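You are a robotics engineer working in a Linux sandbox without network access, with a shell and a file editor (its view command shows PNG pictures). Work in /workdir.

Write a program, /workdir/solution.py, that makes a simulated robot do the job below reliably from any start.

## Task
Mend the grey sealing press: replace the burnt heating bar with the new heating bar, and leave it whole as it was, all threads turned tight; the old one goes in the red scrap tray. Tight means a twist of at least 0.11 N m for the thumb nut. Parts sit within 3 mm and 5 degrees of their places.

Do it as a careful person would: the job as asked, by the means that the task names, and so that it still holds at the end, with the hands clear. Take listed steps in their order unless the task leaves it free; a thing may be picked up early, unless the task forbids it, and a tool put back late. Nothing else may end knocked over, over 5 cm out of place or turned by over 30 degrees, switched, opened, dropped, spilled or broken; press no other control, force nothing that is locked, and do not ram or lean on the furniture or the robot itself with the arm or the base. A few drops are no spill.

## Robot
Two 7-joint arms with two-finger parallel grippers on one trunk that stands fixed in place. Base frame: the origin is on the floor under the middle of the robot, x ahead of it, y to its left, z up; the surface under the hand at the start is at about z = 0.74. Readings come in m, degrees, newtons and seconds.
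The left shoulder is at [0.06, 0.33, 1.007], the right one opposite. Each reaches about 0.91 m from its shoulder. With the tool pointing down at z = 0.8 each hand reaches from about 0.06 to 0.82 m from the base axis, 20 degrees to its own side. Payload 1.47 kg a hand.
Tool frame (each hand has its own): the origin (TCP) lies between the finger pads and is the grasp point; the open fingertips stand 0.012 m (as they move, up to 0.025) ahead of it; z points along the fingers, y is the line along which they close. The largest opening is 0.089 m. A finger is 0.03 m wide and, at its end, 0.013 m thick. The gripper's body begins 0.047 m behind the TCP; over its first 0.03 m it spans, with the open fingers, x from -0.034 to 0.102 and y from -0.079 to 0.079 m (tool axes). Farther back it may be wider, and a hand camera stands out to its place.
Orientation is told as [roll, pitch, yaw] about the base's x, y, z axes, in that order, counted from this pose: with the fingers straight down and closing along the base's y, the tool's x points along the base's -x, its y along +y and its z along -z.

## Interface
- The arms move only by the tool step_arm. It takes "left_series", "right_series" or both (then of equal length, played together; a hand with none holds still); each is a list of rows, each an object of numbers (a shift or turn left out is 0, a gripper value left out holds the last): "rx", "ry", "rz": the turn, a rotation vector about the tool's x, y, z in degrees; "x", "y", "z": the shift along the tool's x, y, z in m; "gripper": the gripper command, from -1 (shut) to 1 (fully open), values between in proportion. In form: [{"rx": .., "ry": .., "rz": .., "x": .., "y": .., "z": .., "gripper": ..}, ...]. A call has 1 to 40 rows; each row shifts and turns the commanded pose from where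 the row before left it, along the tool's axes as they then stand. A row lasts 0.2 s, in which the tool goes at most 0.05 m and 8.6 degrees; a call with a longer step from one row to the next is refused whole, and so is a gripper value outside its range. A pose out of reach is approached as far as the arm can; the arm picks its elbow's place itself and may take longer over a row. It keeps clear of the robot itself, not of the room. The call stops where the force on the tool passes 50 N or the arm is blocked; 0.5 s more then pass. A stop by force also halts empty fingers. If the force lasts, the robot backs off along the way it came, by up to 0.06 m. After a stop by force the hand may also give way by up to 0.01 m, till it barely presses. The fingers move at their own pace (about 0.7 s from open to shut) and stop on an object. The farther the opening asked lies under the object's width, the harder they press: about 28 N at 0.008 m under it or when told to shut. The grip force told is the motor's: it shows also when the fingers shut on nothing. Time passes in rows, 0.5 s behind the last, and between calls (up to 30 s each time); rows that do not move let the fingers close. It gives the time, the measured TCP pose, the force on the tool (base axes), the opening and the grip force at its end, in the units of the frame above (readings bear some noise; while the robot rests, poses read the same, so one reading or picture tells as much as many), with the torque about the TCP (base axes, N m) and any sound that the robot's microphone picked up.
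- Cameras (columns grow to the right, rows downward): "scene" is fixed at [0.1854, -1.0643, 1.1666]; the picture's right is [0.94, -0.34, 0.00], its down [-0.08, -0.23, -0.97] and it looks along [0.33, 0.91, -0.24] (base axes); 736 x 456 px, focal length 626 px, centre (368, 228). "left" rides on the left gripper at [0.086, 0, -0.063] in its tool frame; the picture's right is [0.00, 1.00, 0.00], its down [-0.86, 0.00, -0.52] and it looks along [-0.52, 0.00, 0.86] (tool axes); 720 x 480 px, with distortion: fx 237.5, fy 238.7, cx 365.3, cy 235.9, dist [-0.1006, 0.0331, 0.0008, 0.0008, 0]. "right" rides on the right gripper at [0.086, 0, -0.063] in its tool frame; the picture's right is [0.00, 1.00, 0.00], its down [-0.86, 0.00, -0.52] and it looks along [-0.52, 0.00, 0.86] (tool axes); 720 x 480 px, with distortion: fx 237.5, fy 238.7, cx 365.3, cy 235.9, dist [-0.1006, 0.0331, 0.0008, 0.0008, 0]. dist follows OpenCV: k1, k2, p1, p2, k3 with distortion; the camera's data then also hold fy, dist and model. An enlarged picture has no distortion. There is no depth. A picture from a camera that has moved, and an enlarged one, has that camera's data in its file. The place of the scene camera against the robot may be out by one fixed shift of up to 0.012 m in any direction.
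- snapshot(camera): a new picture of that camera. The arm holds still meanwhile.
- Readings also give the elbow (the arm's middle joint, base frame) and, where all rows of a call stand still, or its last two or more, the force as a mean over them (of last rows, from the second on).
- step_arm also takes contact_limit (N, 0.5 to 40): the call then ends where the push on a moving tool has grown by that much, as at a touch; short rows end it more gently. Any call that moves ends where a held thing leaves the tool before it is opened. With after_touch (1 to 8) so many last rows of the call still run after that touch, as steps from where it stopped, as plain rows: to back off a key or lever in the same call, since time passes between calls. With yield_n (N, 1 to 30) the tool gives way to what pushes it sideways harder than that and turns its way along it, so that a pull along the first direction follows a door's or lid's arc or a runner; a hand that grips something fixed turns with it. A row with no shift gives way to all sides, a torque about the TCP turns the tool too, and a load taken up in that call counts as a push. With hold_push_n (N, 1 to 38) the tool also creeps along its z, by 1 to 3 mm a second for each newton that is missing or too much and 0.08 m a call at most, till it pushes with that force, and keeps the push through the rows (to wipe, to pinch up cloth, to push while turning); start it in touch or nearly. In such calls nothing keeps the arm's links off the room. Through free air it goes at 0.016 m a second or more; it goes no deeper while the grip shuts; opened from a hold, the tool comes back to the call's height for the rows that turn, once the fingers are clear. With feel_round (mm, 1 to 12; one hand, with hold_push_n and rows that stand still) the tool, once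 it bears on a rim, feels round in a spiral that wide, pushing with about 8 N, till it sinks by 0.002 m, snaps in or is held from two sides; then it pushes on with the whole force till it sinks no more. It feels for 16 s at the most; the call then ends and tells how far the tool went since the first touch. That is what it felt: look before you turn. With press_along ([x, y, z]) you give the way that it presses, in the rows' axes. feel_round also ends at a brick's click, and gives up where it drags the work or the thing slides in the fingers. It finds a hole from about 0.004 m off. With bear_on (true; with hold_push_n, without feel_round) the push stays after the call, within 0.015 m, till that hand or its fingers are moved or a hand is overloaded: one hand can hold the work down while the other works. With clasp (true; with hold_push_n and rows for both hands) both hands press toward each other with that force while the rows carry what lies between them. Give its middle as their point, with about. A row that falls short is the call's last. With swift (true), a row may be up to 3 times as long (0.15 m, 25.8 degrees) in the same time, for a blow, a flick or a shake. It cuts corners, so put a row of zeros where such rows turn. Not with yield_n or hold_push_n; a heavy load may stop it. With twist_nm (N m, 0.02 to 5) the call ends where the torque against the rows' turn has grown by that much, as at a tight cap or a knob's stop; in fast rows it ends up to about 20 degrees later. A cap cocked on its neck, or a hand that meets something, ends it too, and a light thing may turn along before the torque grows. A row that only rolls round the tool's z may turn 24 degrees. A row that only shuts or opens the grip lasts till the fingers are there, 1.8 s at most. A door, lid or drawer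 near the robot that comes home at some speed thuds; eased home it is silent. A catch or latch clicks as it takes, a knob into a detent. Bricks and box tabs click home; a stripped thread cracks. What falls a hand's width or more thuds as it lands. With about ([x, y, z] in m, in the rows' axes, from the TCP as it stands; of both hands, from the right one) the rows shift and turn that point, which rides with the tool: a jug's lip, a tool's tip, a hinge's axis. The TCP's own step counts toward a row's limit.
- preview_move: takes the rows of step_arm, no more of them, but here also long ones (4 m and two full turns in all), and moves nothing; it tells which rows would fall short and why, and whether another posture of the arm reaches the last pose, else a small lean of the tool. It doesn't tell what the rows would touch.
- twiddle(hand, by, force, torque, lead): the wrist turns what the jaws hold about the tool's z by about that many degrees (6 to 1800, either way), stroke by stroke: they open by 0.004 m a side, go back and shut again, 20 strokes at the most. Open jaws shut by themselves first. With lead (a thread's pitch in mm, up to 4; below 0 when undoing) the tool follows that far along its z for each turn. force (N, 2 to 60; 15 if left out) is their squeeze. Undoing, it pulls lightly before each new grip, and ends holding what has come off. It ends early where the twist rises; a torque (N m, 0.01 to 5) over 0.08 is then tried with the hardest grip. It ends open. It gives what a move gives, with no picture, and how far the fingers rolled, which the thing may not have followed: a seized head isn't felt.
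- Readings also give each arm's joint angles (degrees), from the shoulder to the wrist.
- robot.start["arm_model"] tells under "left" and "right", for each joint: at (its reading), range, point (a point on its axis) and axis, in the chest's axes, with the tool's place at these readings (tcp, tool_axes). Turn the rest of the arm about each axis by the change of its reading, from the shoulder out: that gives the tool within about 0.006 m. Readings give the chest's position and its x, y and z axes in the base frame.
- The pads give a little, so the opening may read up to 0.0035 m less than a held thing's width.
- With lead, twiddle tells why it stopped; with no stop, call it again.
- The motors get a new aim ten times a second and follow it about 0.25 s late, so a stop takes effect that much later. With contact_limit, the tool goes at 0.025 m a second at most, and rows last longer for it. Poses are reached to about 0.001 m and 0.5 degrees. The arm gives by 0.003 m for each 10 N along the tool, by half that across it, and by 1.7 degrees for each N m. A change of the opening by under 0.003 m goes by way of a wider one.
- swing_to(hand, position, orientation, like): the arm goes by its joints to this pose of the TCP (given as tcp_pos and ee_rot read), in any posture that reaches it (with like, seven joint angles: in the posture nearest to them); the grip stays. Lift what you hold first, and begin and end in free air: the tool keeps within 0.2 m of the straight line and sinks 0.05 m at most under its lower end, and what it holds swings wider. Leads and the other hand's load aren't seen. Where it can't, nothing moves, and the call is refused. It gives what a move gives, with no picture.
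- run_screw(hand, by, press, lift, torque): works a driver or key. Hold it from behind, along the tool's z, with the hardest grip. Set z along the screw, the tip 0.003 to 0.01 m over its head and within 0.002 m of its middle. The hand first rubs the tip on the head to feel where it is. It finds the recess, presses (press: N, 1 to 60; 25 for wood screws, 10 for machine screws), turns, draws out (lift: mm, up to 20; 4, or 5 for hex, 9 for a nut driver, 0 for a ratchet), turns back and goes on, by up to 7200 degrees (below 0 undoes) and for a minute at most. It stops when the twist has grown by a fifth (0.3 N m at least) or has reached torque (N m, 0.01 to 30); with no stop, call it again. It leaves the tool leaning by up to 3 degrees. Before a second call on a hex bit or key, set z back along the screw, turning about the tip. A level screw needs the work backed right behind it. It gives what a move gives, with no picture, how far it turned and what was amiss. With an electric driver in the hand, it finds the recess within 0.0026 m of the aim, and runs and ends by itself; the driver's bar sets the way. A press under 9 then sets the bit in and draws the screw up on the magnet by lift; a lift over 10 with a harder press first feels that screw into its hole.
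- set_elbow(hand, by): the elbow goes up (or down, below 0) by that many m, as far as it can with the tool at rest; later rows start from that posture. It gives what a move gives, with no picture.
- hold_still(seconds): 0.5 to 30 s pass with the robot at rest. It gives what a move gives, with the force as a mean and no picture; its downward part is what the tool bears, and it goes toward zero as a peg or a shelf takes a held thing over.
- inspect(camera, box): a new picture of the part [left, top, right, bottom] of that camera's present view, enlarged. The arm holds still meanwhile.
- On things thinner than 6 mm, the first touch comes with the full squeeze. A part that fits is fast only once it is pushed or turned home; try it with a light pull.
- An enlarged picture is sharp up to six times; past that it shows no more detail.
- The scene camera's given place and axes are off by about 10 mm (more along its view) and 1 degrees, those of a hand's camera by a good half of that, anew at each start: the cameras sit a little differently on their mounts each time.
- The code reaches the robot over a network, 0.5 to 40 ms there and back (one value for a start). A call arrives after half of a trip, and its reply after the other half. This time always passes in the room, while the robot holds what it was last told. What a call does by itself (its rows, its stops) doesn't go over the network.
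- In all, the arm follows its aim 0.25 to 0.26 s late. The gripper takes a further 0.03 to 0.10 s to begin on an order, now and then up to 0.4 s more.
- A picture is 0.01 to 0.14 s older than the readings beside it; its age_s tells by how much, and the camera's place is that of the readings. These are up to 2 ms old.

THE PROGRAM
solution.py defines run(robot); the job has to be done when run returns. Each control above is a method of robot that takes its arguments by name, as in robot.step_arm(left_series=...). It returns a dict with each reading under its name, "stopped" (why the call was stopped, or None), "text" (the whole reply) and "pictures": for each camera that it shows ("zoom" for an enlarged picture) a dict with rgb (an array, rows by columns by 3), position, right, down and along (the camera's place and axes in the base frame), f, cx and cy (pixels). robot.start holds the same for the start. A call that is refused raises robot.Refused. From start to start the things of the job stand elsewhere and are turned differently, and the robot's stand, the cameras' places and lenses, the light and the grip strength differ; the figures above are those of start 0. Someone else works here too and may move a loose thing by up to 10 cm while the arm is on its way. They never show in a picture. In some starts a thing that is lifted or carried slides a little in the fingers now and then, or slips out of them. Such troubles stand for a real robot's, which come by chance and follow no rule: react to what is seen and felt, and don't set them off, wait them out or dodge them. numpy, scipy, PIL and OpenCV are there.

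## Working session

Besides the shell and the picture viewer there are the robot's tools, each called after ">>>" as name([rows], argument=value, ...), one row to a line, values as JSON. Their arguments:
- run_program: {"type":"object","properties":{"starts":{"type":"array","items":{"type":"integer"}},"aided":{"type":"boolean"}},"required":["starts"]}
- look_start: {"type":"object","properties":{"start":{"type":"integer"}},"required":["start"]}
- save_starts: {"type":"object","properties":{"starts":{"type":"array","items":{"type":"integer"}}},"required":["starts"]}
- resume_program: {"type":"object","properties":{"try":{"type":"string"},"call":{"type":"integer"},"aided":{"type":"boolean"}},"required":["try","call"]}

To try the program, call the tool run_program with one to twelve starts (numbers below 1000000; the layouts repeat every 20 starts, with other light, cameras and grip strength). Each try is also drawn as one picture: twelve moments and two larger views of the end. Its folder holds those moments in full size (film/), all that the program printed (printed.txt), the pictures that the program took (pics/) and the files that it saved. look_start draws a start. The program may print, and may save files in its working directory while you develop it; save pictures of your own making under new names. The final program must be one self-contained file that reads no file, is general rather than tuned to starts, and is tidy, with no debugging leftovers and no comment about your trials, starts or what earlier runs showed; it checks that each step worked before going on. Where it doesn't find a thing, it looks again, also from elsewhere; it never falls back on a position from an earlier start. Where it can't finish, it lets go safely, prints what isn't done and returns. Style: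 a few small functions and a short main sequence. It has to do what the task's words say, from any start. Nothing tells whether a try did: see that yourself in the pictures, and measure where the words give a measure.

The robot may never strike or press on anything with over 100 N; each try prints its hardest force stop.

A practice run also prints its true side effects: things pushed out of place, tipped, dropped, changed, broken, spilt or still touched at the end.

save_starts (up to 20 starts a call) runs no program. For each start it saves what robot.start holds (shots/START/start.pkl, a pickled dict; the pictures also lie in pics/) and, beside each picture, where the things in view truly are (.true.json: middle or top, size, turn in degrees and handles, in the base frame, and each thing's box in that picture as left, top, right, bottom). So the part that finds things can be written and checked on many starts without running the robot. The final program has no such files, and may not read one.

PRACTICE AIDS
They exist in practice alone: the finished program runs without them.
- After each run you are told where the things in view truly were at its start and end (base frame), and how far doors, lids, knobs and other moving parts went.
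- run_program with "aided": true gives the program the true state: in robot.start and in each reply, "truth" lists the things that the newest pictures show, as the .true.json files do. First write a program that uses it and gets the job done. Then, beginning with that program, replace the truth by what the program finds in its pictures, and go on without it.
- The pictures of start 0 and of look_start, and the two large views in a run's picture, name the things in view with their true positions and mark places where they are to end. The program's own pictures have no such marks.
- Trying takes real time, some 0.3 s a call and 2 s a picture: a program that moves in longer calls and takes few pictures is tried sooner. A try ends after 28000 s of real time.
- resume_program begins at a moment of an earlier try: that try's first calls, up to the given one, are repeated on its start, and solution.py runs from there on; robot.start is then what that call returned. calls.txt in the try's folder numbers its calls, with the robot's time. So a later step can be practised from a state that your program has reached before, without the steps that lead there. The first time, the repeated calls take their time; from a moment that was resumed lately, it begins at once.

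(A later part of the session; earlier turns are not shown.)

```bash
cd /workdir; sed -n 1,360p src/e_job.py
```

```text
# ---------------------------------------------------------------- the bench, and the room on it

TALL = TABLE + 0.1  # the height to allow for things that are not known
STATIONS = ((0.52, 0.2, 1.08, 0), (0.62, 0.17, 1.08, -90),  # where the left hand takes wide views; the right mirrors it
            (0.47, 0.12, 1.02, 0), (0.58, 0.26, 1.04, 0))


class Bench:
    """The two hands, and what is known of the things before them."""

    def __init__(self, robot):
        self.robot = robot
        self.hands = [Hand(robot, side) for side in ("left", "right")]
        self.press, self.tray = Part("press", NUTS, (BODY,)), Part("scrap tray", TRAY, (TABLE,))
        self.arm = Part("press arm", ARM, (BODY + ARM_SEAT, TABLE), self.press, pose(z=ARM_SEAT))
        self.nuts = [Part("thumb nut", NUT, (TABLE, BODY + NUT_LOOSE, BODY + NUT_TIGHT), self.press,
                          pose(x, 0, NUT_LOOSE)) for x in (-STUD, STUD)]
        self.cover = Part("cloth cover", COVER, (TABLE, BODY), self.press, pose())
        self.new_bar = Part("new heating bar", NEW_BAR, (TABLE + CARD[3], TABLE, BODY), self.press, pose())
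        self.old_bar = Part("burnt heating bar", OLD_BAR, (TABLE + TRAY_FLOOR[3], TABLE, BODY), self.tray,
                            pose(z=TRAY_FLOOR[3]))
        self.parts = [self.arm, *self.nuts, self.cover, self.new_bar, self.old_bar]
        self.views = {}
        self.grey = self.wood = self.bay = self.ground = None  # charts of the table

    def station(self, hand, number):
        x, y, z, yaw = STATIONS[number]
        return pose(x, y * hand.sign, z, yaw * hand.sign)

    def survey(self, number):
        """Wide views from both hands, kept until they are found to be out of date."""
        if number not in self.views:
            for hand in sorted(self.hands, key=lambda hand: hand.pose[2, 3]):
                hand.travel(self.station(hand, number))
                hand.rest()
            self.views[number] = [hand.view(WIDE_BOX) for hand in self.hands]
        return self.views[number]

    def make_way(self, hand):
        for other in self.hands:
            if other is not hand or (abs(hand.joints[2]) > 45 and not hand.part):
                other.withdraw()

    def chart_table(self):
        """Chart the bare table and the press's own bay, which ends at a yellow line; anything else may be tall."""
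        views, x, y = self.survey(0), GRID[..., 0], GRID[..., 1]
        self.grey, self.wood = bare_table(views)
        if self.grey.mean() < 0.05:
            raise Trouble("the cameras do not make out the bench")
        yellow = np.median(mean_shade("brass", views, GRID + UP * TABLE), axis=0) * (y[0] > 0)
        self.bay = y < y[0, yellow.argmax()]
        front, right = GRID[self.grey].min(axis=0)[:2]
        self.grey |= self.bay & (y > right) & (x > front + 0.015) & (x < self.press.frame[0, 3])
        flat = self.grey | self.wood | (x < front)
        for part, margin in ((self.press, 0.07), (self.tray, 0)):
            flat |= widened(covered(corners(part.frame, part.shape.extent)), margin) > 0
        self.ground = np.where(widened(flat, 0.02), TABLE, TALL)
        self.ground[covered(corners(self.new_bar.frame, CARD))] = TABLE + CARD[3]

    def lookalikes(self, part):
        """The frames of the other parts that might be taken for a part."""
        strips = (self.cover, self.new_bar, self.old_bar)
        if part in strips:
            return [other.frame for other in strips if other is not part and not other.aloft()]
        return [other.frame for other in self.nuts if other is not part and part in self.nuts]

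    def relief(self, without):
        """A chart of how high everything but one part stands."""
        chart = self.ground.copy()
        for extent in (TRAY.extent, TRAY_FLOOR):
            chart[covered(corners(self.tray.frame, extent))] = TABLE + extent[3]
        blocks = [(self.press.frame, extent) for extent in PRESS_BLOCKS]
        blocks += [(part.frame, part.shape.extent) for part in self.parts if part is not without]
        for frame, extent in blocks:
            chart = np.maximum(chart, covered(corners(frame, extent)) * (frame[2, 3] + extent[3]))
        return chart


def crowding(relief, frame, points):
    """How many of a frame's points lie inside something."""
    points = carried(frame, points)
    return np.sum(read_off(relief, points) > points[:, 2] + 0.004)


def choose_parking(bench, part, start, hands):
    """A frame near a start where one of some hands can lay a part down, and it is easy to take up again."""
    shape, relief = part.shape, bench.relief(part)
    free = (relief == TABLE) & ((bench.grey | bench.wood) if part is bench.arm else widened(bench.grey, 0.006) > 0)
    for other in bench.parts:
        if other is not part and other.parking is not None:
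            free &= ~covered(corners(other.parking, other.shape.extent))
    room, underside = clearance(free), gripper_underside(shape.width + 0.02)
    needs = ((room - 0.004, np.vstack([shape.flanks(), underside[underside[:, 2] == -0.017]])),
             (clearance(relief < TABLE + 0.035) - 0.006, underside[np.abs(underside[:, 1]) == KNUCKLE]))
    at_hand, handy = (np.any([hand.span(GRID) < REACH - 0.02 for hand in group], axis=0)
                      for group in (hands, in_reach(bench.hands, part.seat())))
    allowed = at_hand & (widened(~bench.bay, 0.09) == 0) & (distances(carried(bench.press.frame, [FORK, 0, 0])) > 0.13)
    x, front = GRID[..., 0], GRID[bench.grey][:, 0].min()
    cost = distances(start[:, 3]) + 8 * np.maximum(x - 0.62, 0) + 4 * np.maximum(front + 0.1 - x, 0) + 2 * ~handy

    def score(yaw):
        turn = pose(yaw=yaw)
        spares = np.array([spare for chart, points in needs for spare in shifted(chart, carried(turn, points))])
        twist = max(abs(hand.wind(turn) - hand.wind(start)) for hand in hands)
        merit = 15 * np.minimum(spares.min(axis=0), 0.025) - np.sum(spares < 0, axis=0) - cost - (twist / 400) ** 2
        return np.where(allowed & free, merit, -np.inf)

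    merit, frame = best_frame(score, range(0, 360, 5), TABLE)
    if merit == -np.inf:
        raise Trouble(f"there is no room to lay the {part.name} down")
    return frame


def in_reach(hands, frame):
    """The hands that reach a frame with ease, or else the nearest."""
    return [hand for hand in hands if hand.reach(frame) < REACH] or [min(hands, key=lambda hand: hand.reach(frame))]


# ---------------------------------------------------------------- finding things

LOOSE = (0.01, 0.01, 0.003, 1, 1, 5)  # by how much a part may be off from a guess, in m and degrees
FLAT = (0.01, 0.01, 0, 0, 0, 5)
IN_FINGERS = (0.001, 0.0005, 0.006, 0.3, 0.3, 0.5)
FALLEN_LEVELS = (TABLE, TABLE + 0.012, TABLE + 0.03, BODY, BODY + 0.012)


def odds(bench, part, z, barred):
    """A chart that favours places near a part's last one, and rules out those where it can't be."""
    chart = -sum(distances(frame[:, 3]) < 0.02 for frame in barred if abs(frame[2, 3] - z) < 0.02)
    if part.frame is None:
        return chart
    if part.support:
        relief = bench.relief(part)
        buried = -widened(-relief, CELL) > z + 0.008
        afloat = widened(np.where(bench.ground == TALL, TABLE, relief), part.shape.extent[1] / 2) < z - 0.02
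        taken = sum(distances(frame[:, 3]) < 0.016 + part.shape.extent[1] / 4 for frame in bench.lookalikes(part))
        chart = chart - (buried | afloat) - taken
    return chart - np.interp(distances(part.frame[:, 3]), (0, 0.11, 0.22, 1), (0, 0.04, 0.28, 0.5))


def candidates(bench, part, views, fallen, barred):
    """For each way in which a part may stand or lie, its best score and place in wide views."""
    for lie in part.shape.lies if fallen else [None]:
        for z in FALLEN_LEVELS if fallen else part.levels[:1] if part.frame is None else part.levels:
            marks, contrast = (lie.marks, lie.contrast) if lie else (part.shape.marks, 1)
            yield *search(marks, part.shape.period, views, z, odds(bench, part, z, barred), contrast), lie


def likeliest(bench, part, views, fallen):
    """The two frames at which wide views show a part best, upright or fallen, each with its lie."""
    barred = []
    for _ in range(2):
        score, frame, lie = max(candidates(bench, part, views, fallen, barred), key=lambda candidate: candidate[0])
        if score < 0.15:
            break
        if part.frame is not None:
            frame = min((frame @ turn for turn in part.shape.turns()), key=lambda f: abs(between(part.frame, f)[5]))
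        yield frame, lie
        barred.append(frame)


def sightings(bench, part):
    """Where something like a part stands, lies or leans, as seen from one station after another."""
    for number in range(len(STATIONS)):
        views = bench.survey(number)
        yield from likeliest(bench, part, views, False)
        if part.support and part.frame is not None:
            yield from likeliest(bench, part, views, True)
            yield from ((frame, part.shape.lies[0]) for frame, _ in likeliest(bench, part, views, False))
    raise Trouble(f"the {part.name} is not to be found")


def grasp_for(hands, shape, *frames):
    """The hand that gets at a part most easily at all of these frames, and its upright pose for the first of them."""
    def grasps(hand, frame):
        return sorted((levelled(frame) @ turn @ pose(z=shape.grip) for turn in shape.turns()), key=hand.strain)

    hand = min(hands, key=lambda hand: max(hand.strain(grasps(hand, frame)[0]) for frame in frames))
    return hand, grasps(hand, frames[0])[0]


def viewpoints(hand, shape, frame, height):
    """Poses for looking along a part: from the nearer side, from above and from the farther side."""
    grasp = grasp_for([hand], shape, frame)[1]
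    above = hand.nearest(pose(*grasp[:2, 3], height, yaw_of(grasp)) @ pose(shape.sights[0][0] + 0.056))
    near, far = sorted((above @ pose(y=side * 0.06) for side in (-1, 1)), key=hand.reach)
    return hand.nearest(near), above, hand.nearest(far)


def look(bench, hand, shape, frame, sights, places):
    bench.make_way(hand)
    views = []
    for viewpoint in places:
        hand.travel(viewpoint)
        views += hand.close_views(shape, frame, sights)
    return views


def inspect(bench, hand, part, guess):
    """The exact frame of a part that stands upright near a guess, or None."""
    shape = part.shape
    views = look(bench, hand, shape, guess, shape.sights, viewpoints(hand, shape, guess, TRAVEL)[:2])
    frame = best_fit(shape.outlines, views, guess, FLAT if part is bench.press else LOOSE)
    level = pose(*frame[:2, 3], min(part.levels, key=lambda z: abs(z - frame[2, 3])), yaw_of(frame))
    if shape.misfit(frame, level) < 0.002:
        frame = fit(shape.outlines, views, level, FLAT, 0.002)
    if shape is NUT and roughness(views, frame @ pose(z=shape.extent[3]), 0.007) > 0.05:  # only its top is plain
        return None
    return frame if frame[2, 3] > TABLE - 0.004 and agreement(shape.outlines, frame, views) > shape.trust else None


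def peer(bench, hand, part, guess):
    """The frame and the lie of a part that lies anyhow near a guess; the lie is None where it isn't there."""
    shape, spine, relief = part.shape, part.shape.spine(), -widened(-bench.relief(part), CELL)
    places = viewpoints(hand, shape, guess, TRAVEL + 0.03)
    views = look(bench, hand, shape, guess, [(0, shape.extent[1] + 0.03)], places)
    best = 0.75, guess, None
    for lie, yaw in itertools.product(shape.lies, (0, 180)):
        score, frame = home_in(lie.marks, views, guess @ pose(yaw=yaw), -spine[0, 0])
        if score / lie.contrast > best[0] and crowding(relief, frame, spine + 0.004 * UP) < 0.6 * len(spine):
            best = score / lie.contrast, frame if shape is not NUT else levelled(frame), lie
    return best[1:]


def locate(bench, part, hands, *goals):
    """Find a part where it was last seen, or else anywhere; returns the hand that found it."""
    bench.views.clear()
    for guess, lie in itertools.chain([(part.frame, part.lie)], sightings(bench, part)):
        hand = grasp_for(hands, part.shape, guess, *goals)[0]
        if lie or hand.reach(guess) > REACH:
            hand = grasp_for(bench.hands, part.shape, guess)[0]
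        if lie:
            guess, lie = peer(bench, hand, part, guess)
            if not lie:
                continue
        frame = inspect(bench, hand, part, guess)
        if any(part.shape.misfit(guess if frame is None else frame, other) < 0.009 + part.shape.extent[1] / 4
               for other in bench.lookalikes(part)):
            continue
        if frame is not None:
            if part is not bench.press or part.shape.misfit(frame, part.frame) > part.shape.play:
                part.frame, part.lie = frame, None
            return hand
        if lie:
            part.frame, part.lie = guess, lie
            return hand


# ---------------------------------------------------------------- picking up and putting down

def close_in(hand, grasp, slack):
    """Go the last way to a grasp, by touch; the fingers may come to rest a little short of it."""
    if hand.slide(grasp, pace=0.004, contact_limit=6):
        if between(grasp, hand.pose)[2] > slack:
            raise Trouble("the fingers met something on their way")
        hand.go(hand.aim @ pose(z=0.002))


def reach_down(hand, grasp, opening):
    hand.travel(grasp)
    hand.grip(opening)
    hand.go(pose(z=0.025) @ grasp, pace=0.01, contact_limit=10)
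    hand.settle(pose(z=0.025) @ grasp, 0.001)
    close_in(hand, grasp, 0.005)


def lift(hand):
    hand.go(pose(z=0.02) @ hand.aim, pace=0.003, contact_limit=14)


def let_go(hand):
    hand.part = None
    if hand.width < OPEN - 0.005:
        hand.grip(min(OPEN, max(hand.width + 0.012, 0.025)))
    hand.rise()
    hand.grip(OPEN)


def pick(bench, hand, part, grasp):
    """Take a part from where it was just seen, and lift it off its seat."""
    bench.make_way(hand)
    if part in bench.nuts and not part.lie and any(apart(part.frame, nut.seat()) < 0.005 for nut in bench.nuts):
        unscrew(hand, part)
        hand.hold(part, hand.aim @ pose(z=BODY + NUT_LOOSE - NUT_GRIP))
    else:
        part.tried += (grasp,)
        reach_down(hand, grasp, part.opening())
        hand.shut_on(part)
        hand.hold(part, part.frame)
    lift(hand)
    part.tried = ()


def carry(bench, hand, target):
    """Take the held part to above a pose of the hand, no higher than it needs to clear what lies on the way."""
    path = [hand.aim]
    for station in hand.route(target):
        path += stages(path[-1], station, 0.02, 7)
    shape, relief = hand.part.shape, widened(bench.relief(hand.part), 0.026)
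    lowest = np.vstack([carried(hand.held, shape.spine() - 0.12 * shape.extent[1] * UP), gripper_underside(0)])
    rises = [np.max(read_off(relief, points) - points[:, 2]) + 0.014 for points in (carried(at, lowest) for at in path)]
    heights = np.pad([at[2, 3] + rise for at, rise in zip(path, rises)], 1, "edge")
    heights = np.max([heights[:-2], heights[1:-1], heights[2:]], axis=0)
    hand.go(*(pose(z=z - at[2, 3]) @ at for at, z in zip(path, heights)), pace=0.025)


def put(bench, hand, goal, seated=False):
    """Lower the held part to a frame, by sight and then by touch, and let go of it there."""
    part, shape, relief = hand.part, hand.part.shape, widened(bench.relief(hand.part), 0.01)

    def trouble(frame):
        at = frame @ np.linalg.inv(hand.held)
        return (hand.strain(at) + abs(hand.wind(at) - hand.wind(hand.aim)) / 3000
                + 0.02 * crowding(relief, at, gripper_underside(hand.width)))

    goal = min((goal @ turn for turn in shape.turns()), key=trouble)
    clear = pose(z=0.035 if shape is ARM else 0.02)
    carry(bench, hand, goal @ np.linalg.inv(hand.held))
    hand.go(clear @ goal @ np.linalg.inv(hand.held), pace=0.01, contact_limit=6)
    if seated:
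        views = hand.close_views(shape, hand.pose @ hand.held, shape.sights)
        frame = best_fit(shape.outlines, views, hand.pose @ hand.held, IN_FINGERS)
        if agreement(shape.outlines, frame, views) > 0.6:
            hand.held = np.linalg.inv(hand.pose) @ frame
        hand.settle(clear @ goal @ np.linalg.inv(hand.held))
    target = goal @ np.linalg.inv(hand.held)
    touched = hand.slide(pose(z=-0.012) @ target, pace=0.002, contact_limit=4)
    if seated and shape is not ARM and hand.pose[2, 3] > target[2, 3] + 0.002:
        hand.play([np.zeros(6)] * 3, hold_push_n=4, feel_round=4)
    if seated and (not touched or hand.pose[2, 3] > target[2, 3] + (0.008 if shape is ARM else 0.003)):
        raise Trouble(f"the {part.name} does not go down into its place")
    part.frame = goal
    let_go(hand)


def lay_down(bench, hand):
    """Lay the held part on free table nearby; a part that is only to wait may wait there."""
    place = choose_parking(bench, hand.part, levelled(hand.aim @ hand.held), [hand])
    if hand.part.parking is not None:
        hand.part.parking = place
    put(bench, hand, place)


# ---------------------------------------------------------------- the thumb nuts

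STROKE, STROKE_RISE = 130, 0.00029  # degrees, and what the thread gives for them
NUT_GRIP = BODY + 0.0395  # the TCP's height at a nut on its stud: the fingertips just clear the cover


def stroke_ends(hand, nut):
    """The hand's poses at a nut on its stud, turned fully clockwise and fully anticlockwise."""
    return [pose(*nut.frame[:2, 3], NUT_GRIP, 75 * hand.sign + way * STROKE / 2) for way in (-1, 1)]


def grip_nut(hand, nut, at):
    if hand.width < 0.028:
        hand.grip(0.031)
    hand.go(at, roll=19)
```

```bash
cd /workdir; sed -n 361,700p src/e_job.py
```

```text
    hand.shut_on(nut)


def comes_free(hand):
    """Pull lightly on what is gripped."""
    here = hand.aim
    hand.play([np.r_[0.002 * UP, 0, 0, 0]] * 2 + [np.zeros(6)] * 3)
    if hand.force[2] > -2.5 and hand.pose[2, 3] > here[2, 3] + 0.002:
        return True
    hand.go(here)
    return False


def unscrew(hand, nut):
    """Turn a nut till it is off its thread, and keep hold of it."""
    start, end = stroke_ends(hand, nut)
    reach_down(hand, start, 0.035)
    hand.settle(start)
    for count in range(30):
        grip_nut(hand, nut, start)
        hand.go(end, roll=15)
        if nut.frame[2, 3] + (count + 3) * STROKE_RISE > BODY + NUT_LOOSE and comes_free(hand):
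            return
    raise Trouble("the thumb nut does not come off")


def screw_down(bench, hand, nut):
    """Run a nut down its stud, tighten it, and check that it bears the twist and sits low."""
    end, start = stroke_ends(hand, nut)
    reach_down(hand, pose(z=0.003) @ start, 0.035)
    hand.settle(pose(z=0.003) @ start)
    for count in range(30):
        rise, push = (0.003, 0.0015) if count < 3 else (0, 0)  # a push starts the thread
        grip_nut(hand, nut, pose(z=rise) @ start)
        if push:
            hand.go(pose(z=rise - push) @ start)
        if hand.slide(pose(z=rise - push) @ end, roll=12, twist_nm=0.12):
            break
    for _ in range(4):
        grip_nut(hand, nut, start)
        stopped = hand.slide(start @ pose(yaw=-60), roll=2, twist_nm=0.19)
        if tight := stopped and abs(between(start, hand.pose)[5]) < np.radians(20):
            break
    let_go(hand)
    locate(bench, nut, [hand])
    if not tight or nut.frame[2, 3] > BODY + NUT_TIGHT + 0.002:
        raise Trouble("the thumb nut is not tight")


# ---------------------------------------------------------------- parts that have fallen

MEETING = pose(0.42, 0, 0.94)  # where the hands pass a part to each other
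STAND_OFF = pose(z=0.18)


def tipped(yaw, lean):
    """A hand's pose at a nut, leaning about the nut's middle."""
    return pose(z=0.008, yaw=yaw) @ leaning(pitch=lean) @ pose(z=NUT.grip - 0.008)


def holds(part):
    """The poses of a hand that takes a part, in the part's frame, each with its drawback."""
    if part.shape is not NUT:
        rises = (0, 0.006, 0.012) if part.shape is ARM else (0,)
        yaws = range(0, 360, 180 if part.lie else part.shape.period)
        return [(pose(along, 0, part.shape.grip + rise, yaw), 3 * abs(along) + 4 * rise)
                for along, rise, yaw in itertools.product((0, -0.02, 0.02, -0.04, 0.04), rises, yaws)]
    on_side = part.lie is not None and part.lie.roll == 90
    return [(tipped(yaw, lean), on_side * abs(yaw) / 60 + lean / 100)
            for yaw in range(-180, 180, 15) for lean in ((-20, -10, 0) if part.lie else (0,))]


def best_hold(hands, part, frame, relief):
    """The best way to take a part at a frame: how cramped it is, its drawback, the hand and its pose."""
    underside = gripper_underside(part.opening())
    ways = []
    for hold, drawback in holds(part):
        at = frame @ hold
        cramped = crowding(relief, at, underside) + 4 * part.repeats(at)
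        ways += [(cramped + 100 * (not hand.reaches(at)), drawback + hand.strain(at), hand, at) for hand in hands]
    return min(ways, key=lambda way: way[:2])


def touches(part, pull):
    """Poses of a hand, in a part's frame, from which to shift it by a pull, each with the fingers' opening."""
    back, front, _, height = part.shape.extent
    if part.shape is not ARM:  # drawn by its top
        yaws = range(0, 360, 30) if part.shape is NUT else (-90, 90)
        return [(pose(z=TIP + height - 0.005, yaw=yaw) @ pose(-0.006), 0) for yaw in yaws]
    tugs = [(pose(x, 0, ARM.grip, yaw), part.opening()) for x in (back + 0.035, front - 0.025) for yaw in (0, 180)]
    behind = back - 0.025 if pull[0] > 0 else front + 0.025
    return tugs + [(pose(behind, 0, TIP + 0.016, yaw), 0) for yaw in (-90, 90) if abs(pull[1]) < 1e-6]


def plan_stroke(bench, part, relief):
    """The stroke that is likeliest to bring a part into the open: the hand, its opening, its first and last pose."""
    frame, wider = levelled(part.frame), widened(relief, part.shape.extent[2] - 0.004)
    off_table = clearance(bench.grey | bench.wood) < 0.02
    plans = []
    for pull in np.vstack([ring(0, length, 0, 16) for length in (0.015, 0.03, 0.05, 0.08, 0.12, 0.17)]):
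        path = [frame @ pose(*share * pull) for share in np.linspace(0, 1, 5)]
        trouble = (np.mean([crowding(wider, at, part.shape.spine()) for at in path])
                   + sum(min(best_hold(bench.hands, part, path[-1], chart)[0], 8) for chart in (relief, wider))
                   + 20 * np.linalg.norm(pull) + 100 * read_off(off_table, path[-1][None, :3, 3])[0])
        for touch, opening in touches(part, pull):
            way, underside = [at @ touch for at in path], gripper_underside(opening)
            blocked = np.max([crowding(relief, at, underside) for at in way]) + 4 * part.repeats(way[0])
            plans += [(trouble + blocked + 10 * max(map(hand.strain, way)), hand, opening, way[0], way[-1])
                      for hand in bench.hands]
    return min(plans, key=lambda plan: plan[0])[1:]


def rake(bench, part, relief):
    """Shift a part out of a tight corner."""
    hand, opening, start, end = plan_stroke(bench, part, relief)
    part.tried += (start, part.frame)
    bench.make_way(hand)
    hand.travel(start)
    hand.grip(opening)
    hand.go(pose(z=0.035) @ start, pace=0.01, contact_limit=6)
    if hand.slide(start, pace=0.002, contact_limit=3):
        hand.go(pose(z=0.002 if part.shape is ARM else -0.002) @ hand.aim)
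    hand.grip(0)
    hand.slide(pose(*end[:2, 3], hand.aim[2, 3], yaw_of(end)), pace=0.004, contact_limit=10)
    part.frame = pose(*(hand.pose - start)[:2, 3]) @ part.frame
    hand.aim = hand.pose
    hand.grip(opening)
    hand.rise()
    hand.grip(OPEN)


def present(giver):
    """Hold a long part that lies on its side or back with its top toward the other hand; returns its frame there."""
    shape = giver.part.shape
    if abs(giver.width - shape.width) < 0.0025:
        roll, upright = 180, pose(z=shape.extent[3]) @ leaning(roll=180)
    else:
        roll = -90 if giver.part.lie.roll < 0 else 90
        upright = pose(z=shape.width / 2) @ leaning(roll=roll) @ pose(z=-giver.width / 2)
    facing = pose(yaw=180 * ((giver.held @ upright)[1, 2] * giver.sign > -0.5))
    giver.travel(MEETING @ facing)
    giver.go(MEETING @ leaning(roll=-giver.sign * abs(roll) / 2) @ facing)
    return giver.aim @ giver.held @ upright


def back_off(hand):
    hand.part = None
    hand.grip(min(OPEN, hand.width + 0.02))
    hand.go(hand.aim @ STAND_OFF, levelled(hand.aim @ STAND_OFF))
    hand.grip(OPEN)
    hand.withdraw()


def hand_over(bench, giver):
    """Pass a fallen part to the other hand, which takes it from its top; returns that hand."""
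    part, taker = giver.part, next(hand for hand in bench.hands if hand is not giver)
    frame = present(giver)
    along = between(frame, giver.aim)[0]
    grasp = frame @ pose(along + (0.05 if along < 0.01 else -0.05), 0, part.shape.grip, 180 * (frame[0, 0] > 0))
    taker.travel(levelled(grasp @ STAND_OFF))
    taker.grip(part.shape.width + 0.03)
    taker.go(grasp @ STAND_OFF, grasp @ pose(z=0.05))
    part.lie = None
    try:
        close_in(taker, grasp, 0.008)
        taker.shut_on(part)
        taker.hold(part, frame)
    finally:
        keeper, other = (taker, giver) if taker.part else (giver, taker)
        back_off(other)
        keeper.go(levelled(keeper.aim))
    return taker


def lay_aside(bench, hand, part):
    """Lay the held part on free table; one that has fallen is turned toward upright on the way."""
    if part.lie and part.shape is NUT:
        lean = -np.degrees(np.arcsin(hand.aim[2, 0]))
        hand.held = np.linalg.inv(tipped(0, min(lean + 70, 60)))
    elif part.lie and part is not bench.old_bar and part.frame[2, 2] > 0.997 and part.frame[2, 3] < TABLE + 0.015:
        hand = hand_over(bench, hand)
    lay_down(bench, hand)


# ---------------------------------------------------------------- the job

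ATTEMPTS, SHIFTS = 8, 8


def move(bench, part):
    """Bring a part to its goal, from wherever and however it lies; returns the hand that saw it there."""
    support = part.support if part.parking is None else None
    seated = support is bench.press
    within = 0.028 if not seated else 0.003 if part is bench.arm else 0.007
    for _ in range(SHIFTS):
        hand = locate(bench, part, bench.hands, part.goal())
        upright = not part.lie or support is bench.tray
        down = not support or carried(part.frame, part.shape.spine())[:, 2].max() < part.seat()[2, 3] + within / 3
        if upright and down and part.shape.misfit(part.frame, part.goal()) < within:
            return hand
        if upright and support and not (seated and part.aloft()):
            locate(bench, support, [hand])
            hand = locate(bench, part, bench.hands, part.goal())
        shift(bench, hand, part, seated)
    raise Trouble(f"the {part.name} is not in its place")


def shift(bench, hand, part, seated):
    """Take a part to its goal where that can be done in one go, or else to where it is easier to take."""
    relief = widened(bench.relief(part), CELL)
    cramped, _, _, grasp = best_hold([hand], part, part.frame, relief)
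    direct = (not part.lie or part is bench.old_bar) and not (seated and part.aloft())
    if direct and (part.aloft() or not cramped) and hand.reaches(part.frame) and hand.reaches(part.goal()):
        pick(bench, hand, part, grasp)
        put(bench, hand, part.goal(), seated)
        return
    cramped, _, hand, grasp = best_hold(bench.hands, part, part.frame, relief)
    stuck = any(np.linalg.norm((last - part.frame)[:3, 3]) < 0.005 for last in part.tried[-1:])
    if cramped and not stuck and not part.aloft():
        rake(bench, part, relief)
    else:
        pick(bench, hand, part, grasp)
        lay_aside(bench, hand, part)


def empty_hands(bench):
    """Take the fingers off the work, and lay aside what a hand still holds."""
    for hand in sorted(bench.hands, key=lambda hand: hand.part is not None):
        if hand.part:
            bench.make_way(hand)
            lift(hand)
            lay_down(bench, hand)
        let_go(hand)


def persist(step, bench, *arguments):
    """Do a step, starting it afresh where it goes wrong."""
    for attempt in range(ATTEMPTS):
        try:
            if attempt:
                empty_hands(bench)
            return step(bench, *arguments)
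        except (Trouble, bench.robot.Refused) as trouble:
            if attempt == ATTEMPTS - 1:
                raise
            print(f"{trouble}; trying again")


def note_press(bench):
    """Note where the parts are that are still on the press."""
    for nut in bench.nuts:
        nut.frame = nut.seat() @ pose(z=NUT_TIGHT - NUT_LOOSE)
    bench.cover.frame = bench.old_bar.frame = bench.press.frame


def plan_parking(bench, parts):
    for part in parts:
        part.parking = choose_parking(bench, part, part.frame, in_reach(bench.hands, part.frame))


def look_round(bench):
    """Calibrate the cameras, find the press, the new bar and the tray, and plan where to lay parts down."""
    for hand in bench.hands:
        hand.calibrate(bench.station(hand, 0))
    bench.views.clear()
    for part in (bench.arm, bench.new_bar, bench.tray):
        part.frame = None
        part.frame = next(sightings(bench, part))[0]
    bench.press.frame = bench.arm.frame @ pose(z=-ARM_SEAT)
    note_press(bench)
    bench.chart_table()
    plan_parking(bench, [bench.cover, bench.arm])


def look_again(bench):
    """With the arm off, measure where the press stands, and plan where to lay the other parts."""
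    for part in (bench.tray, bench.press):
        locate(bench, part, bench.hands)
    note_press(bench)
    plan_parking(bench, [bench.cover, *bench.nuts])


def refit(bench, part, landmarks):
    """Put a part on the press, whose place is told by what is uppermost on it by then."""
    part.parking, bench.press.shape = None, landmarks
    hand = move(bench, part)
    if part.shape is NUT:
        screw_down(bench, hand, part)


def mend(bench):
    persist(look_round, bench)
    persist(move, bench, bench.arm)
    persist(look_again, bench)
    for part in (*bench.nuts, bench.cover, bench.old_bar):
        persist(move, bench, part)
    persist(refit, bench, bench.new_bar, PINS)
    persist(refit, bench, bench.cover, NEW_BAR)
    for nut in bench.nuts:
        persist(refit, bench, nut, COVER)
    persist(refit, bench, bench.arm, NUTS)


def clear_hands(bench):
    empty_hands(bench)
    for hand in bench.hands:
        hand.withdraw()


def run(robot):
    bench = Bench(robot)
    try:
        mend(bench)
        print("The press is mended, and the burnt bar is in the scrap tray.")
    except (Trouble, robot.Refused) as trouble:
        print(f"The press is not mended: {trouble}.")
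    try:
        persist(clear_hands, bench)
    except (Trouble, robot.Refused) as trouble:
        print(f"The hands are not clear: {trouble}.")
```

```bash
cd /workdir; cat dev/hook.py; cat mk.sh xmk.sh lg.sh ev.sh; cat dev/p1.py; cat dev/ed.py; cat dev/x7.py dev/x6.py; ls; ls runs* 2>/dev/null | tail -20
```

```text
# ---- dev hook
import pickle, builtins, traceback
_log = open('log.txt', 'w')
def log(*a): builtins.print(*a, file=_log, flush=True)
def print(*a): log('PRINT', *a); builtins.print(f"[#{Spy.me.n}]", *a)
np.set_printoptions(precision=4, suppress=True, linewidth=200)
class Spy:
    def __init__(s, robot): Spy.me = s; s.robot, s.start, s.Refused, s.n, s.pics, s.last, s.tag, s.truth, s.fits = robot, robot.start, robot.Refused, 0, [], robot.start, '', {}, []; s.drop, s.drops = False, 0; s.rng = np.random.default_rng(int(robot.start['pictures'].get('left', {'rgb': np.zeros(1)})['rgb'].sum()))
    def __getattr__(s, name):
        def call(**k):
            if s.drop and name == 'step_arm':
                s.drop = False; key = next(a for a in k if 'series' in a); rows = [dict(r) for r in k[key][:s.rng.integers(len(k[key])) + 1]]
                rows[-1]['gripper'] = 2 * (s.last[key[:-7] + '_gripper_width'] + 0.008) / OPEN - 1
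                s.n += 1; s.robot.step_arm(**{key: rows}); k = {key: [{'gripper': -1}]}; print('INJECTED DROP after row', len(rows))
            s.n += 1; r = getattr(s.robot, name)(**k)
            if 'time_s' in r: s.last = r
            if r.get('truth'): s.truth = r['truth']
            if name == 'inspect':
                r['pictures']['zoom']['idx'] = len(s.pics); pic = dict(r['pictures']['zoom']); pic.pop('rgb'); side = k['camera']
                s.pics.append(dict(pic, n=s.n, tag=s.tag, side=side, box=k['box'], p=s.last.get(side + '_tcp_pos'), rot=s.last.get(side + '_ee_rot'), w=s.last.get(side + '_gripper_width'), truth=r.get('truth')))
            elif name == 'swing_to': log(f"  #{s.n} SWING {k['hand']}", r[k['hand'] + '_joint angles'], r[k['hand'] + '_tcp_pos'])
            elif name == 'step_arm':
                side = 'left' if 'left_series' in k else 'right'; g = lambda n: np.array(r[side + '_' + n]); rows = k[side + '_series']
                opt = {a: b for a, b in k.items() if 'series' not in a}
                extra = [l[:160] for l in r['text'].split('\n') if not l.startswith(('left_', 'right_', 'chest', 'time', 'stopped')) and 'joints allow' not in l]
                log(f"  #{s.n} t={r['time_s']} {side[0]} {len(rows)}{' g' if 'gripper' in rows[0] else ''} {opt or ''} p={g('tcp_pos')} r={g('ee_rot')} F={g('contact_force')} Tz={g('torque')[2]} w={g('gripper_width')} q={g('joint angles')[:3]} {'STOP ' + r['stopped'][:90] if r['stopped'] else ''} {extra or ''}")
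            return r
        return call
def _fmt(f): return f"{(f[:3, 3] * 1000).round(1)} {Rotation.from_matrix(f[:3, :3]).as_euler('xyz', degrees=True).round(1)}"
_view_init = View.__init__
def _vi(self, picture, camera, tint): _view_init(self, picture, camera, tint); self.idx, self.tint, self.hidden = picture['idx'], tint, []
View.__init__ = _vi
_hide = View.hide
def _hd(self, points): _hide(self, points); self.hidden.append(points)
View.hide = _hd
_fit = fit
def fit(outlines, views, start, freedom, reach):
    frame = _fit(outlines, views, start, freedom, reach); s = Spy.me
    name = next((k for k, v in globals().items() if isinstance(v, Shape) and v.outlines is outlines), 'FINGERS')
    want = dict(ARM='cloth cover|press arm', COVER='cloth cover', NEW_BAR='new heating bar', OLD_BAR='burnt heating bar', NUT='thumb nut', TRAY='red scrap tray', PINS='grey press body', NUTS='thumb nut').get(name, '').split('|')
    tr = [t for t in s.truth if t['name'] in want and 'centre' in t]
    log(f"FIT {len(s.fits)} {name} {'hand' if freedom is IN_FINGERS else 'flat' if freedom is FLAT else 'loose'} {_fmt(frame)} moved {(between(start, frame)[:3] * 1000).round(1)} agree {[round(float(agreement([o], frame, views)), 2) for o in outlines]}", [(t['centre'], t['yaw'], t['tilt']) for t in tr])
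    s.fits.append(dict(name=name, start=start, frame=frame, freedom=freedom, n=s.n, views=[(v.idx, v.camera, v.tint, v.hidden) for v in views], truth=s.truth))
    return frame
def _name_of(marks):
    for k, v in globals().items():
        if isinstance(v, Shape):
            if v.marks is marks: return k
            for l in v.lies:
                if l.marks is marks: return f'{k}/{l.roll}'
_cands = candidates
def candidates(bench, part, views, fallen, barred):
    r = list(_cands(bench, part, views, fallen, barred))
    log('SEARCH', part.name, [v.idx for v in views], ' | '.join('%.2f %s %s %d' % (s, l and l.roll, (f[:3, 3] * 1000).round().astype(int), yaw_of(f)) for s, f, l in sorted(r, key=lambda c: -c[0])[:3]))
    return r
_home = home_in
def home_in(marks, views, guess, overhang):
    r = _home(marks, views, guess, overhang); s = Spy.me
    log('HOME', _name_of(marks), '%.2f' % r[0], _fmt(r[1]), [v.idx for v in views])
    s.fits.append(dict(name='HOME ' + _name_of(marks), start=guess, frame=r[1], freedom=None, n=s.n, views=[(v.idx, v.camera, v.tint, v.hidden) for v in views], truth=s.truth))
    return r
def _truth_of(part):
    want = part.name.replace('scrap tray', 'red scrap tray')
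    return [(t['centre'], t['yaw'], t['tilt']) for t in Spy.me.truth if t['name'] == want and 'centre' in t]
def _wrap(name):
    f = globals()[name]
    def g(*a, **k):
        log(f"STEP {name} #{Spy.me.n} t={Spy.me.last['time_s']}", [(x.name + (f' lie {x.lie.roll}' if x.lie else '') + ('' if x.frame is None else ' ' + _fmt(x.frame))) if isinstance(x, Part) else x.side if isinstance(x, Hand) else _fmt(x) for x in a if isinstance(x, (Part, Hand)) or (isinstance(x, np.ndarray) and x.shape == (4, 4))])
        r = f(*a, **k)
        if name == 'peer': log('PEER', _fmt(r[0]), r[1] and r[1].roll, _truth_of(a[2]))
        if name == 'choose_parking': log('PARK', _fmt(r))
        return r
    globals()[name] = g
for _n in ('move', 'put', 'pick', 'screw_down', 'peer', 'rake', 'hand_over', 'lay_aside', 'choose_parking'): _wrap(_n)
_plan = plan_parking
def plan_parking(bench, parts):
    pickle.dump(dict(grey=bench.grey, wood=bench.wood, bay=bench.bay, ground=bench.ground, frames=[p.frame for p in (bench.press, bench.tray, *bench.parts)]), open('chart.pkl', 'wb'))
    _plan(bench, parts)
DROP = {'press arm': 0.6, 'cloth cover': 0.5, 'new heating bar': 0.6, 'burnt heating bar': 0.0, 'thumb nut': 0.0}
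_carry, _seen = carry, set()
def carry(bench, hand, target):
    s = Spy.me; key = (id(hand.part), hand.part.parking is None)
    if key not in _seen and s.rng.random() < DROP.get(hand.part.name, 0): s.drop = True
    _seen.add(key)
    try: _carry(bench, hand, target)
    finally: s.drop = False
_run = run
def run(robot):
    s = Spy(robot)
    if not all(k in s.start.get('pictures', {}) for k in ('left', 'right')):
        s.start = dict(s.start, pictures={k: robot.snapshot(camera=k)['pictures'][k] for k in ('left', 'right')})
    try: _run(s)
    except Exception: log(traceback.format_exc()); raise
    finally: pickle.dump(s.pics, open('pics.pkl', 'wb')); pickle.dump(s.fits, open('fits.pkl', 'wb'))
#!/bin/bash
cd /workdir; cat src/[a-z]_*.py > solution.py; [ "$1" = final ] || cat dev/hook.py >> solution.py; python -m pyflakes solution.py 2>/dev/null; python -m py_compile solution.py && wc -l solution.py; rm -rf __pycache__
#!/bin/bash
# xmk.sh dev/exp.py : src + hook + experiment (defines mend)
cd /workdir; cat src/[a-z]_*.py dev/hook.py "$@" > solution.py; python -m pyflakes solution.py 2>/dev/null | grep -v redefinition; python -m py_compile solution.py && wc -l solution.py; rm -rf __pycache__
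#!/bin/bash
# lg.sh run from to
awk -v a=$2 -v b=$3 '{ if (match($0,/^  #[0-9]+/)) n=substr($0,4,RLENGTH-3)+0; if (n>=a && n<=b) print }' /workdir/runs/$1/log.txt | sed -e "s/contact_limit/cl/; s/stopped in row/row/; s/the force on the tool changed by as much as was asked.*/force/; s/  */ /g; s/\[ /[/g; s/ \]/]/g" | cut -c1-${4:-210}
#!/bin/bash
# ev.sh run from to [width]: events only
./lg.sh $1 $2 $3 ${4:-200} | grep -v '^ #[0-9]* t=' | grep -v "SWING\|^FIT [0-9]* [A-Z_]* flat\|STEP empty\|STEP choose" | sed -e 's/^FIT [0-9]* //; s/moved \[[^]]*\] //; s/press arm/arm/g; s/thumb nut/nut/g; s/heating bar/bar/g; s/cloth cover/cover/g; s/\[-*0\. -*0\. /[/g'
from lv import *
import time
def mock(run):
    c=pickle.load(open(f'/workdir/runs/{run}/chart.pkl','rb'))
    class R: 
        start={'pictures':{'left':{},'right':{}}, **{f'{s}_{n}':[0,0,0] for s in('left','right') for n in ("tcp_pos", "ee_rot", "contact_force", "gripper_width", "joint angles")}}
    b=Bench(R); b.grey,b.wood,b.bay,b.ground=c['grey'],c['wood'],c['bay'],c['ground']
    for p,f in zip((b.press,b.tray,*b.parts),c['frames']): p.frame=f
    return b
if __name__=='__main__':
    b=mock('031_start228'); b.tray.frame=pose(0.446,-0.009,TABLE,-106); b.new_bar.frame=b.press.frame; b.old_bar.frame=b.tray.frame
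    a=b.arm; a.frame=pose(0.5514,-0.0088,0.7498,99.1)@leaning(pitch=-2.3); a.lie=ARM.lies[1]
    for k in range(3):
        t=time.time(); h,o,s,e=plan_stroke(b,a,widened(b.relief(a),CELL)); print(h.side,o,fmt(s),fmt(e),time.time()-t); a.tried+=(s,a.frame)
def sub(f,a,b):
    f='/workdir/src/'+f; s=open(f).read(); assert s.count(a)==1,(f,a,s.count(a)); open(f,'w').write(s.replace(a,b))

DROP = {'thumb nut': 0.7, 'burnt heating bar': 1.0}

DROP = {'press arm': 1.0}
def mend(bench):
    persist(look_round, bench)
    for k in range(2):
        _seen.clear()
        if k: plan_parking(bench, [bench.cover, bench.arm])
        persist(move, bench, bench.arm); print('parked', _truth_of(bench.arm))
        persist(look_again, bench)
        persist(refit, bench, bench.arm, NUTS); print('seated', _truth_of(bench.arm))
dev
ev.sh
lg.sh
m.png
m_scene0.png
m_scene1.png
mk.sh
mont.py
pics
runs
shots
solution.py
src
src_018
src_023
src_024
src_029
src_031
src_031pre
start0
summ.py
xmk.sh
031_start226
031_start228
031_start229
031_start240
031_start241
031_start247
032_start228
032_start242
032_start243
032_start244
032_start245
032_start249
032_start250
032_start251
033_start252
033_start253
033_start254
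033_start255
033_start256
033_start257
```

```bash
cd /workdir; ./lg.sh 033_start253 228 262 260; tail -5 runs/033_start253/printed.txt; grep -n "swing" runs/032_start245/calls.txt | head -20; grep -n -i "refus" runs/032_start245/calls.txt | head
```

```text
 #228 t=325.0 r 2 p=[0.5332 -0.2495 0.9001] r=[0. -0.2 -77.2] F=[0. 0. -0.4] Tz=-0.01 w=0.0889 q=[-35.1 9. 46.3] 
FIT 45 NUT loose [522.1 -192.1 743.1] [0.3 0.2 -127.] moved [-3.8 -0. 1.] agree [0.56] [([0.634, 0.041, 0.803], -97.0, 0), ([0.521, -0.195, 0.752], -37.0, 90)]
FIT 46 NUT loose [522.1 -192.1 743.2] [0.3 0.2 -127.] moved [-3.8 -0. 1.1] agree [0.56] [([0.634, 0.041, 0.803], -97.0, 0), ([0.521, -0.195, 0.752], -37.0, 90)]
FIT 47 NUT loose [522.1 -192.1 743.] [0.2 0.2 -127.] moved [-3.8 0. 0.9] agree [0.56] [([0.634, 0.041, 0.803], -97.0, 0), ([0.521, -0.195, 0.752], -37.0, 90)]
STEP pick #230 t=326.1 ['right', 'thumb nut lie 90 [519.8 -195.2 742.1] [0. 0. -127.]', '[523. -192.6 773.2] [0. -10. -142.]']
 #231 t=328.4 r 8 p=[0.36 -0.4507 1.0599] r=[0.1 0.3 -59.9] F=[0.4 0.3 1.] Tz=-0.03 w=0.0889 q=[-44.5 -32. 16.8] 
 #232 t=331.7 r 14 p=[0.5227 -0.1925 0.9004] r=[-0.1 -10. -141.9] F=[0.3 -0.4 0.5] Tz=0.01 w=0.0884 q=[-103.7 -29.1 112.8] 
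 #233 t=332.8 r 1 g p=[0.5226 -0.192 0.9004] r=[-0.1 -10.1 -141.9] F=[-0.5 1.2 -0.1] Tz=0.01 w=0.0364 q=[-103.8 -29.2 112.9] 
 #234 t=337.4 r 11 {'cl': 10} p=[0.5223 -0.1932 0.7989] r=[-0.1 -10.1 -141.9] F=[-0.5 -0.2 0.3] Tz=-0.02 w=0.0364 q=[-110.9 -38.1 123.1] 
 #235 t=338.1 r 1 p=[0.5223 -0.1932 0.799] r=[-0.1 -10.1 -141.9] F=[-0.6 0.5 0.] Tz=0.01 w=0.0364 q=[-110.9 -38. 123.] 
 #236 t=338.8 r 1 p=[0.5234 -0.1927 0.7976] r=[-0.1 -10.1 -141.9] F=[-0.7 -0.4 0.9] Tz=-0.02 w=0.0364 q=[-111.1 -38.3 123.2] 
 #237 t=340.8 r 7 {'cl': 6} p=[0.5225 -0.1928 0.7734] r=[-0.1 -10.2 -141.9] F=[-1.1 0.6 -0.2] Tz=-0.01 w=0.0364 q=[-112.7 -40.9 125.6] 
 #238 t=341.9 r 1 g p=[0.5225 -0.1928 0.7733] r=[-0.1 -10.2 -141.9] F=[-0.1 0.1 -1.2] Tz=0.02 w=0.0224 q=[-112.7 -40.9 125.6] 
 #239 t=343.8 r 7 {'cl': 14} p=[0.5222 -0.1931 0.794] r=[-0.1 -10.1 -141.9] F=[-0.8 -1.1 -1.1] Tz=0.03 w=0.0224 q=[-111. -38.8 123.2] 
STEP lay_aside #239 t=343.8 ['right', 'thumb nut lie 90 [519.8 -195.2 742.1] [0. 0. -127.]']
STEP choose_parking #239 t=343.8 ['thumb nut lie 90 [519.8 -195.2 742.1] [0. 0. -127.]', '[513.9 -199.8 767.4] [0. 0. -142.]']
PARK [518. -196. 740.] [0. 0. 180.]
STEP put #239 t=343.8 ['right', '[518. -196. 740.] [0. 0. 180.]']
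 #240 t=349.5 r 23 p=[0.4979 -0.1891 0.8044] r=[0. 59.9 160.] F=[-1.1 -0.6 -0.6] Tz=0.0 w=0.0224 q=[-88.9 -48.3 140.3] 
 #241 t=351.0 r 3 {'cl': 6} p=[0.4979 -0.1888 0.7794] r=[0. 59.8 159.9] F=[0.3 0.5 -0.3] Tz=-0.03 w=0.0224 q=[-92.3 -52.1 144.] 
 #242 t=353.0 r 17 {'cl': 4} p=[0.4988 -0.189 0.7703] r=[0.1 59.8 160.] F=[0.6 0.2 0.7] Tz=0.01 w=0.0224 q=[-93.2 -53.8 144.9] STOP row 8 (right hand): force
 #243 t=353.9 r 1 g p=[0.4982 -0.1892 0.7705] r=[0.1 59.8 160.1] F=[0. 0.1 -0.3] Tz=0.02 w=0.0348 q=[-93. -53.8 144.8] 
 #244 t=356.1 r 8 p=[0.4981 -0.1891 0.9005] r=[0. 59.8 160.1] F=[-0.4 -0.4 0.5] Tz=-0.02 w=0.0348 q=[-75.9 -33.5 124.5] 
 #245 t=357.2 r 1 g p=[0.4977 -0.1888 0.8996] r=[0.1 59.8 160.1] F=[0.3 0.7 0.3] Tz=-0.01 w=0.0889 q=[-75.9 -33.8 124.6] 
STEP peer #245 t=357.2 ['right', 'thumb nut lie 90 [518. -196. 740.] [0. 0. 160.]', '[518. -196. 740.] [0. 0. 160.]']
 #246 t=359.4 r 27 p=[0.4973 -0.1889 0.9008] r=[0.4 8.6 160.2] F=[-0.3 0.2 -0.1] Tz=-0.03 w=0.0889 q=[-153.2 -24.9 173.] ['right hand out of reach, approached as far as the arm can: row 8 (row 8: joint 3, 5 at its end (1 is at the shoulder); short by 0.0 m and
PRINT the right hand fell short: out of reach; trying again
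 #247 t=360.1 l 1 g p=[0.3593 0.4502 1.0596] r=[-0.1 0. 60.] F=[-0.3 0.6 0.5] Tz=-0.02 w=0.0887 q=[-19.5 -30.6 -1.9] 
 #248 t=360.8 r 1 g p=[0.4971 -0.1888 0.9006] r=[0.4 8.5 160.1] F=[-0.2 -0.6 0.7] Tz=-0.02 w=0.0889 q=[-153.2 -25. 173.] 
STEP move #248 t=360.8 ['thumb nut lie 90 [518. -196. 740.] [0. 0. 160.]']
STEP peer #248 t=360.8 ['right', 'thumb nut lie 90 [518. -196. 740.] [0. 0. 160.]', '[518. -196. 740.] [0. 0. 160.]']
 #249 t=361.6 r 21 p=[0.4959 -0.1884 0.9003] r=[1.6 7.6 160.3] F=[-0.2 0.2 0.5] Tz=-0.02 w=0.0889 q=[-153. -26.2 173.] ['right hand out of reach, approached as far as the arm can: row 1 (row 1: joint 3, 5 at its end (1 is at the shoulder); short by 0.001 m and
PRINT the right hand fell short: out of reach; trying again
 #250 t=362.3 l 1 g p=[0.3592 0.4502 1.0596] r=[-0.1 0. 60.] F=[0.5 -0.6 0.1] Tz=0.0 w=0.0887 q=[-19.5 -30.7 -1.9] 
 #251 t=363.0 r 1 g p=[0.496 -0.1885 0.9004] r=[1.6 7.6 160.3] F=[0.5 -0.3 -0.1] Tz=0.0 w=0.0889 q=[-153. -26.2 173.] 
STEP move #251 t=363.0 ['thumb nut lie 90 [518. -196. 740.] [0. 0. 160.]']
STEP peer #251 t=363.0 ['right', 'thumb nut lie 90 [518. -196. 740.] [0. 0. 160.]', '[518. -196. 740.] [0. 0. 160.]']
 #252 t=363.8 r 20 p=[0.496 -0.1885 0.9004] r=[1.6 7.6 160.3] F=[0. 0.1 -0.5] Tz=0.01 w=0.0889 q=[-153. -26.2 173.] ['right hand out of reach, approached as far as the arm can: row 1 (row 1: joint 3, 5 at its end (1 is at the shoulder); short by 0.0 m and 8.0 
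PRINT the right hand fell short: out of reach; trying again
 #253 t=364.5 l 1 g p=[0.3592 0.4502 1.0596] r=[-0.1 0. 60.] F=[-0.5 0.2 0.9] Tz=0.03 w=0.0887 q=[-19.5 -30.7 -1.9] 
 #254 t=365.2 r 1 g p=[0.496 -0.1885 0.9004] r=[1.6 7.6 160.3] F=[-0.1 -0.9 0.4] Tz=0.0 w=0.0889 q=[-153. -26.2 173.] 
STEP move #254 t=365.2 ['thumb nut lie 90 [518. -196. 740.] [0. 0. 160.]']
STEP peer #254 t=365.2 ['right', 'thumb nut lie 90 [518. -196. 740.] [0. 0. 160.]', '[518. -196. 740.] [0. 0. 160.]']
 #255 t=366.0 r 20 p=[0.4961 -0.1884 0.9006] r=[1.9 7.3 160.4] F=[0.4 0.1 0.2] Tz=0.0 w=0.0889 q=[-153. -26.6 173.] ['right hand out of reach, approached as far as the arm can: row 1 (row 1: joint 3, 5 at its end (1 is at the shoulder); short by 0.0 m and 8.0 
PRINT the right hand fell short: out of reach; trying again
 #256 t=366.7 l 1 g p=[0.3592 0.4502 1.0596] r=[-0.1 0. 60.] F=[0.6 -0.8 -0.9] Tz=0.03 w=0.0887 q=[-19.5 -30.7 -1.9] 
 #257 t=367.4 r 1 g p=[0.496 -0.1884 0.9004] r=[1.9 7.2 160.4] F=[0.4 -0.7 0.1] Tz=0.0 w=0.0889 q=[-153. -26.6 173.] 
STEP move #257 t=367.4 ['thumb nut lie 90 [518. -196. 740.] [0. 0. 160.]']
STEP peer #257 t=367.4 ['right', 'thumb nut lie 90 [518. -196. 740.] [0. 0. 160.]', '[518. -196. 740.] [0. 0. 160.]']
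 #258 t=368.2 r 20 p=[0.4955 -0.1887 0.9003] r=[1.9 7.3 160.4] F=[1. -0.9 -0.3] Tz=0.0 w=0.0889 q=[-153. -26.5 173.] ['right hand out of reach, approached as far as the arm can: row 1 (row 1: joint 3, 5 at its end (1 is at the shoulder); short by 0.0 m and 7.0
PRINT the right hand fell short: out of reach; trying again
 #259 t=369.0 l 1 g p=[0.3592 0.4502 1.0596] r=[-0.1 0. 60.] F=[-0.3 -0.4 -0.1] Tz=0.01 w=0.0887 q=[-19.5 -30.7 -1.9] 
 #260 t=369.7 r 1 g p=[0.4955 -0.1887 0.9003] r=[1.9 7.2 160.4] F=[-0.4 0.6 0.6] Tz=-0.02 w=0.0889 q=[-153. -26.5 173.] 
STEP move #260 t=369.7 ['thumb nut lie 90 [518. -196. 740.] [0. 0. 160.]']
STEP peer #260 t=369.7 ['right', 'thumb nut lie 90 [518. -196. 740.] [0. 0. 160.]', '[518. -196. 740.] [0. 0. 160.]']
 #261 t=370.5 r 20 p=[0.4955 -0.1887 0.9004] r=[2.3 6.9 160.4] F=[0.3 -0.2 0.] Tz=0.03 w=0.0889 q=[-153. -27. 172.9] ['right hand out of reach, approached as far as the arm can: row 1 (row 1: joint 3, 5 at its end (1 is at the shoulder); short by 0.0 m and 7.0
PRINT the right hand fell short: out of reach; trying again
 #262 t=371.2 l 1 g p=[0.3592 0.4502 1.0596] r=[-0.1 0. 60.] F=[-0.2 -0.1 0.7] Tz=0.0 w=0.0887 q=[-19.5 -30.7 -1.9] 
[#282] the right hand fell short: out of reach; trying again
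[#287] the right hand fell short: out of reach; trying again
[#292] the right hand fell short: out of reach; trying again
[#297] the right hand fell short: out of reach; trying again
[#302] The hands are not clear: the right hand fell short: out of reach.
20:20 17.1 s swing_to
68:68 107.1 s swing_to
105:105 179.7 s swing_to
157:157 315.1 s swing_to
258:258 466.4 s swing_to
307:307 576.2 s swing_to
322:322 613.5 s swing_to
387:387 715.4 s swing_to
480:480 856.8 s swing_to
529:529 957.9 s swing_to
581:581 1049.4 s swing_to
```

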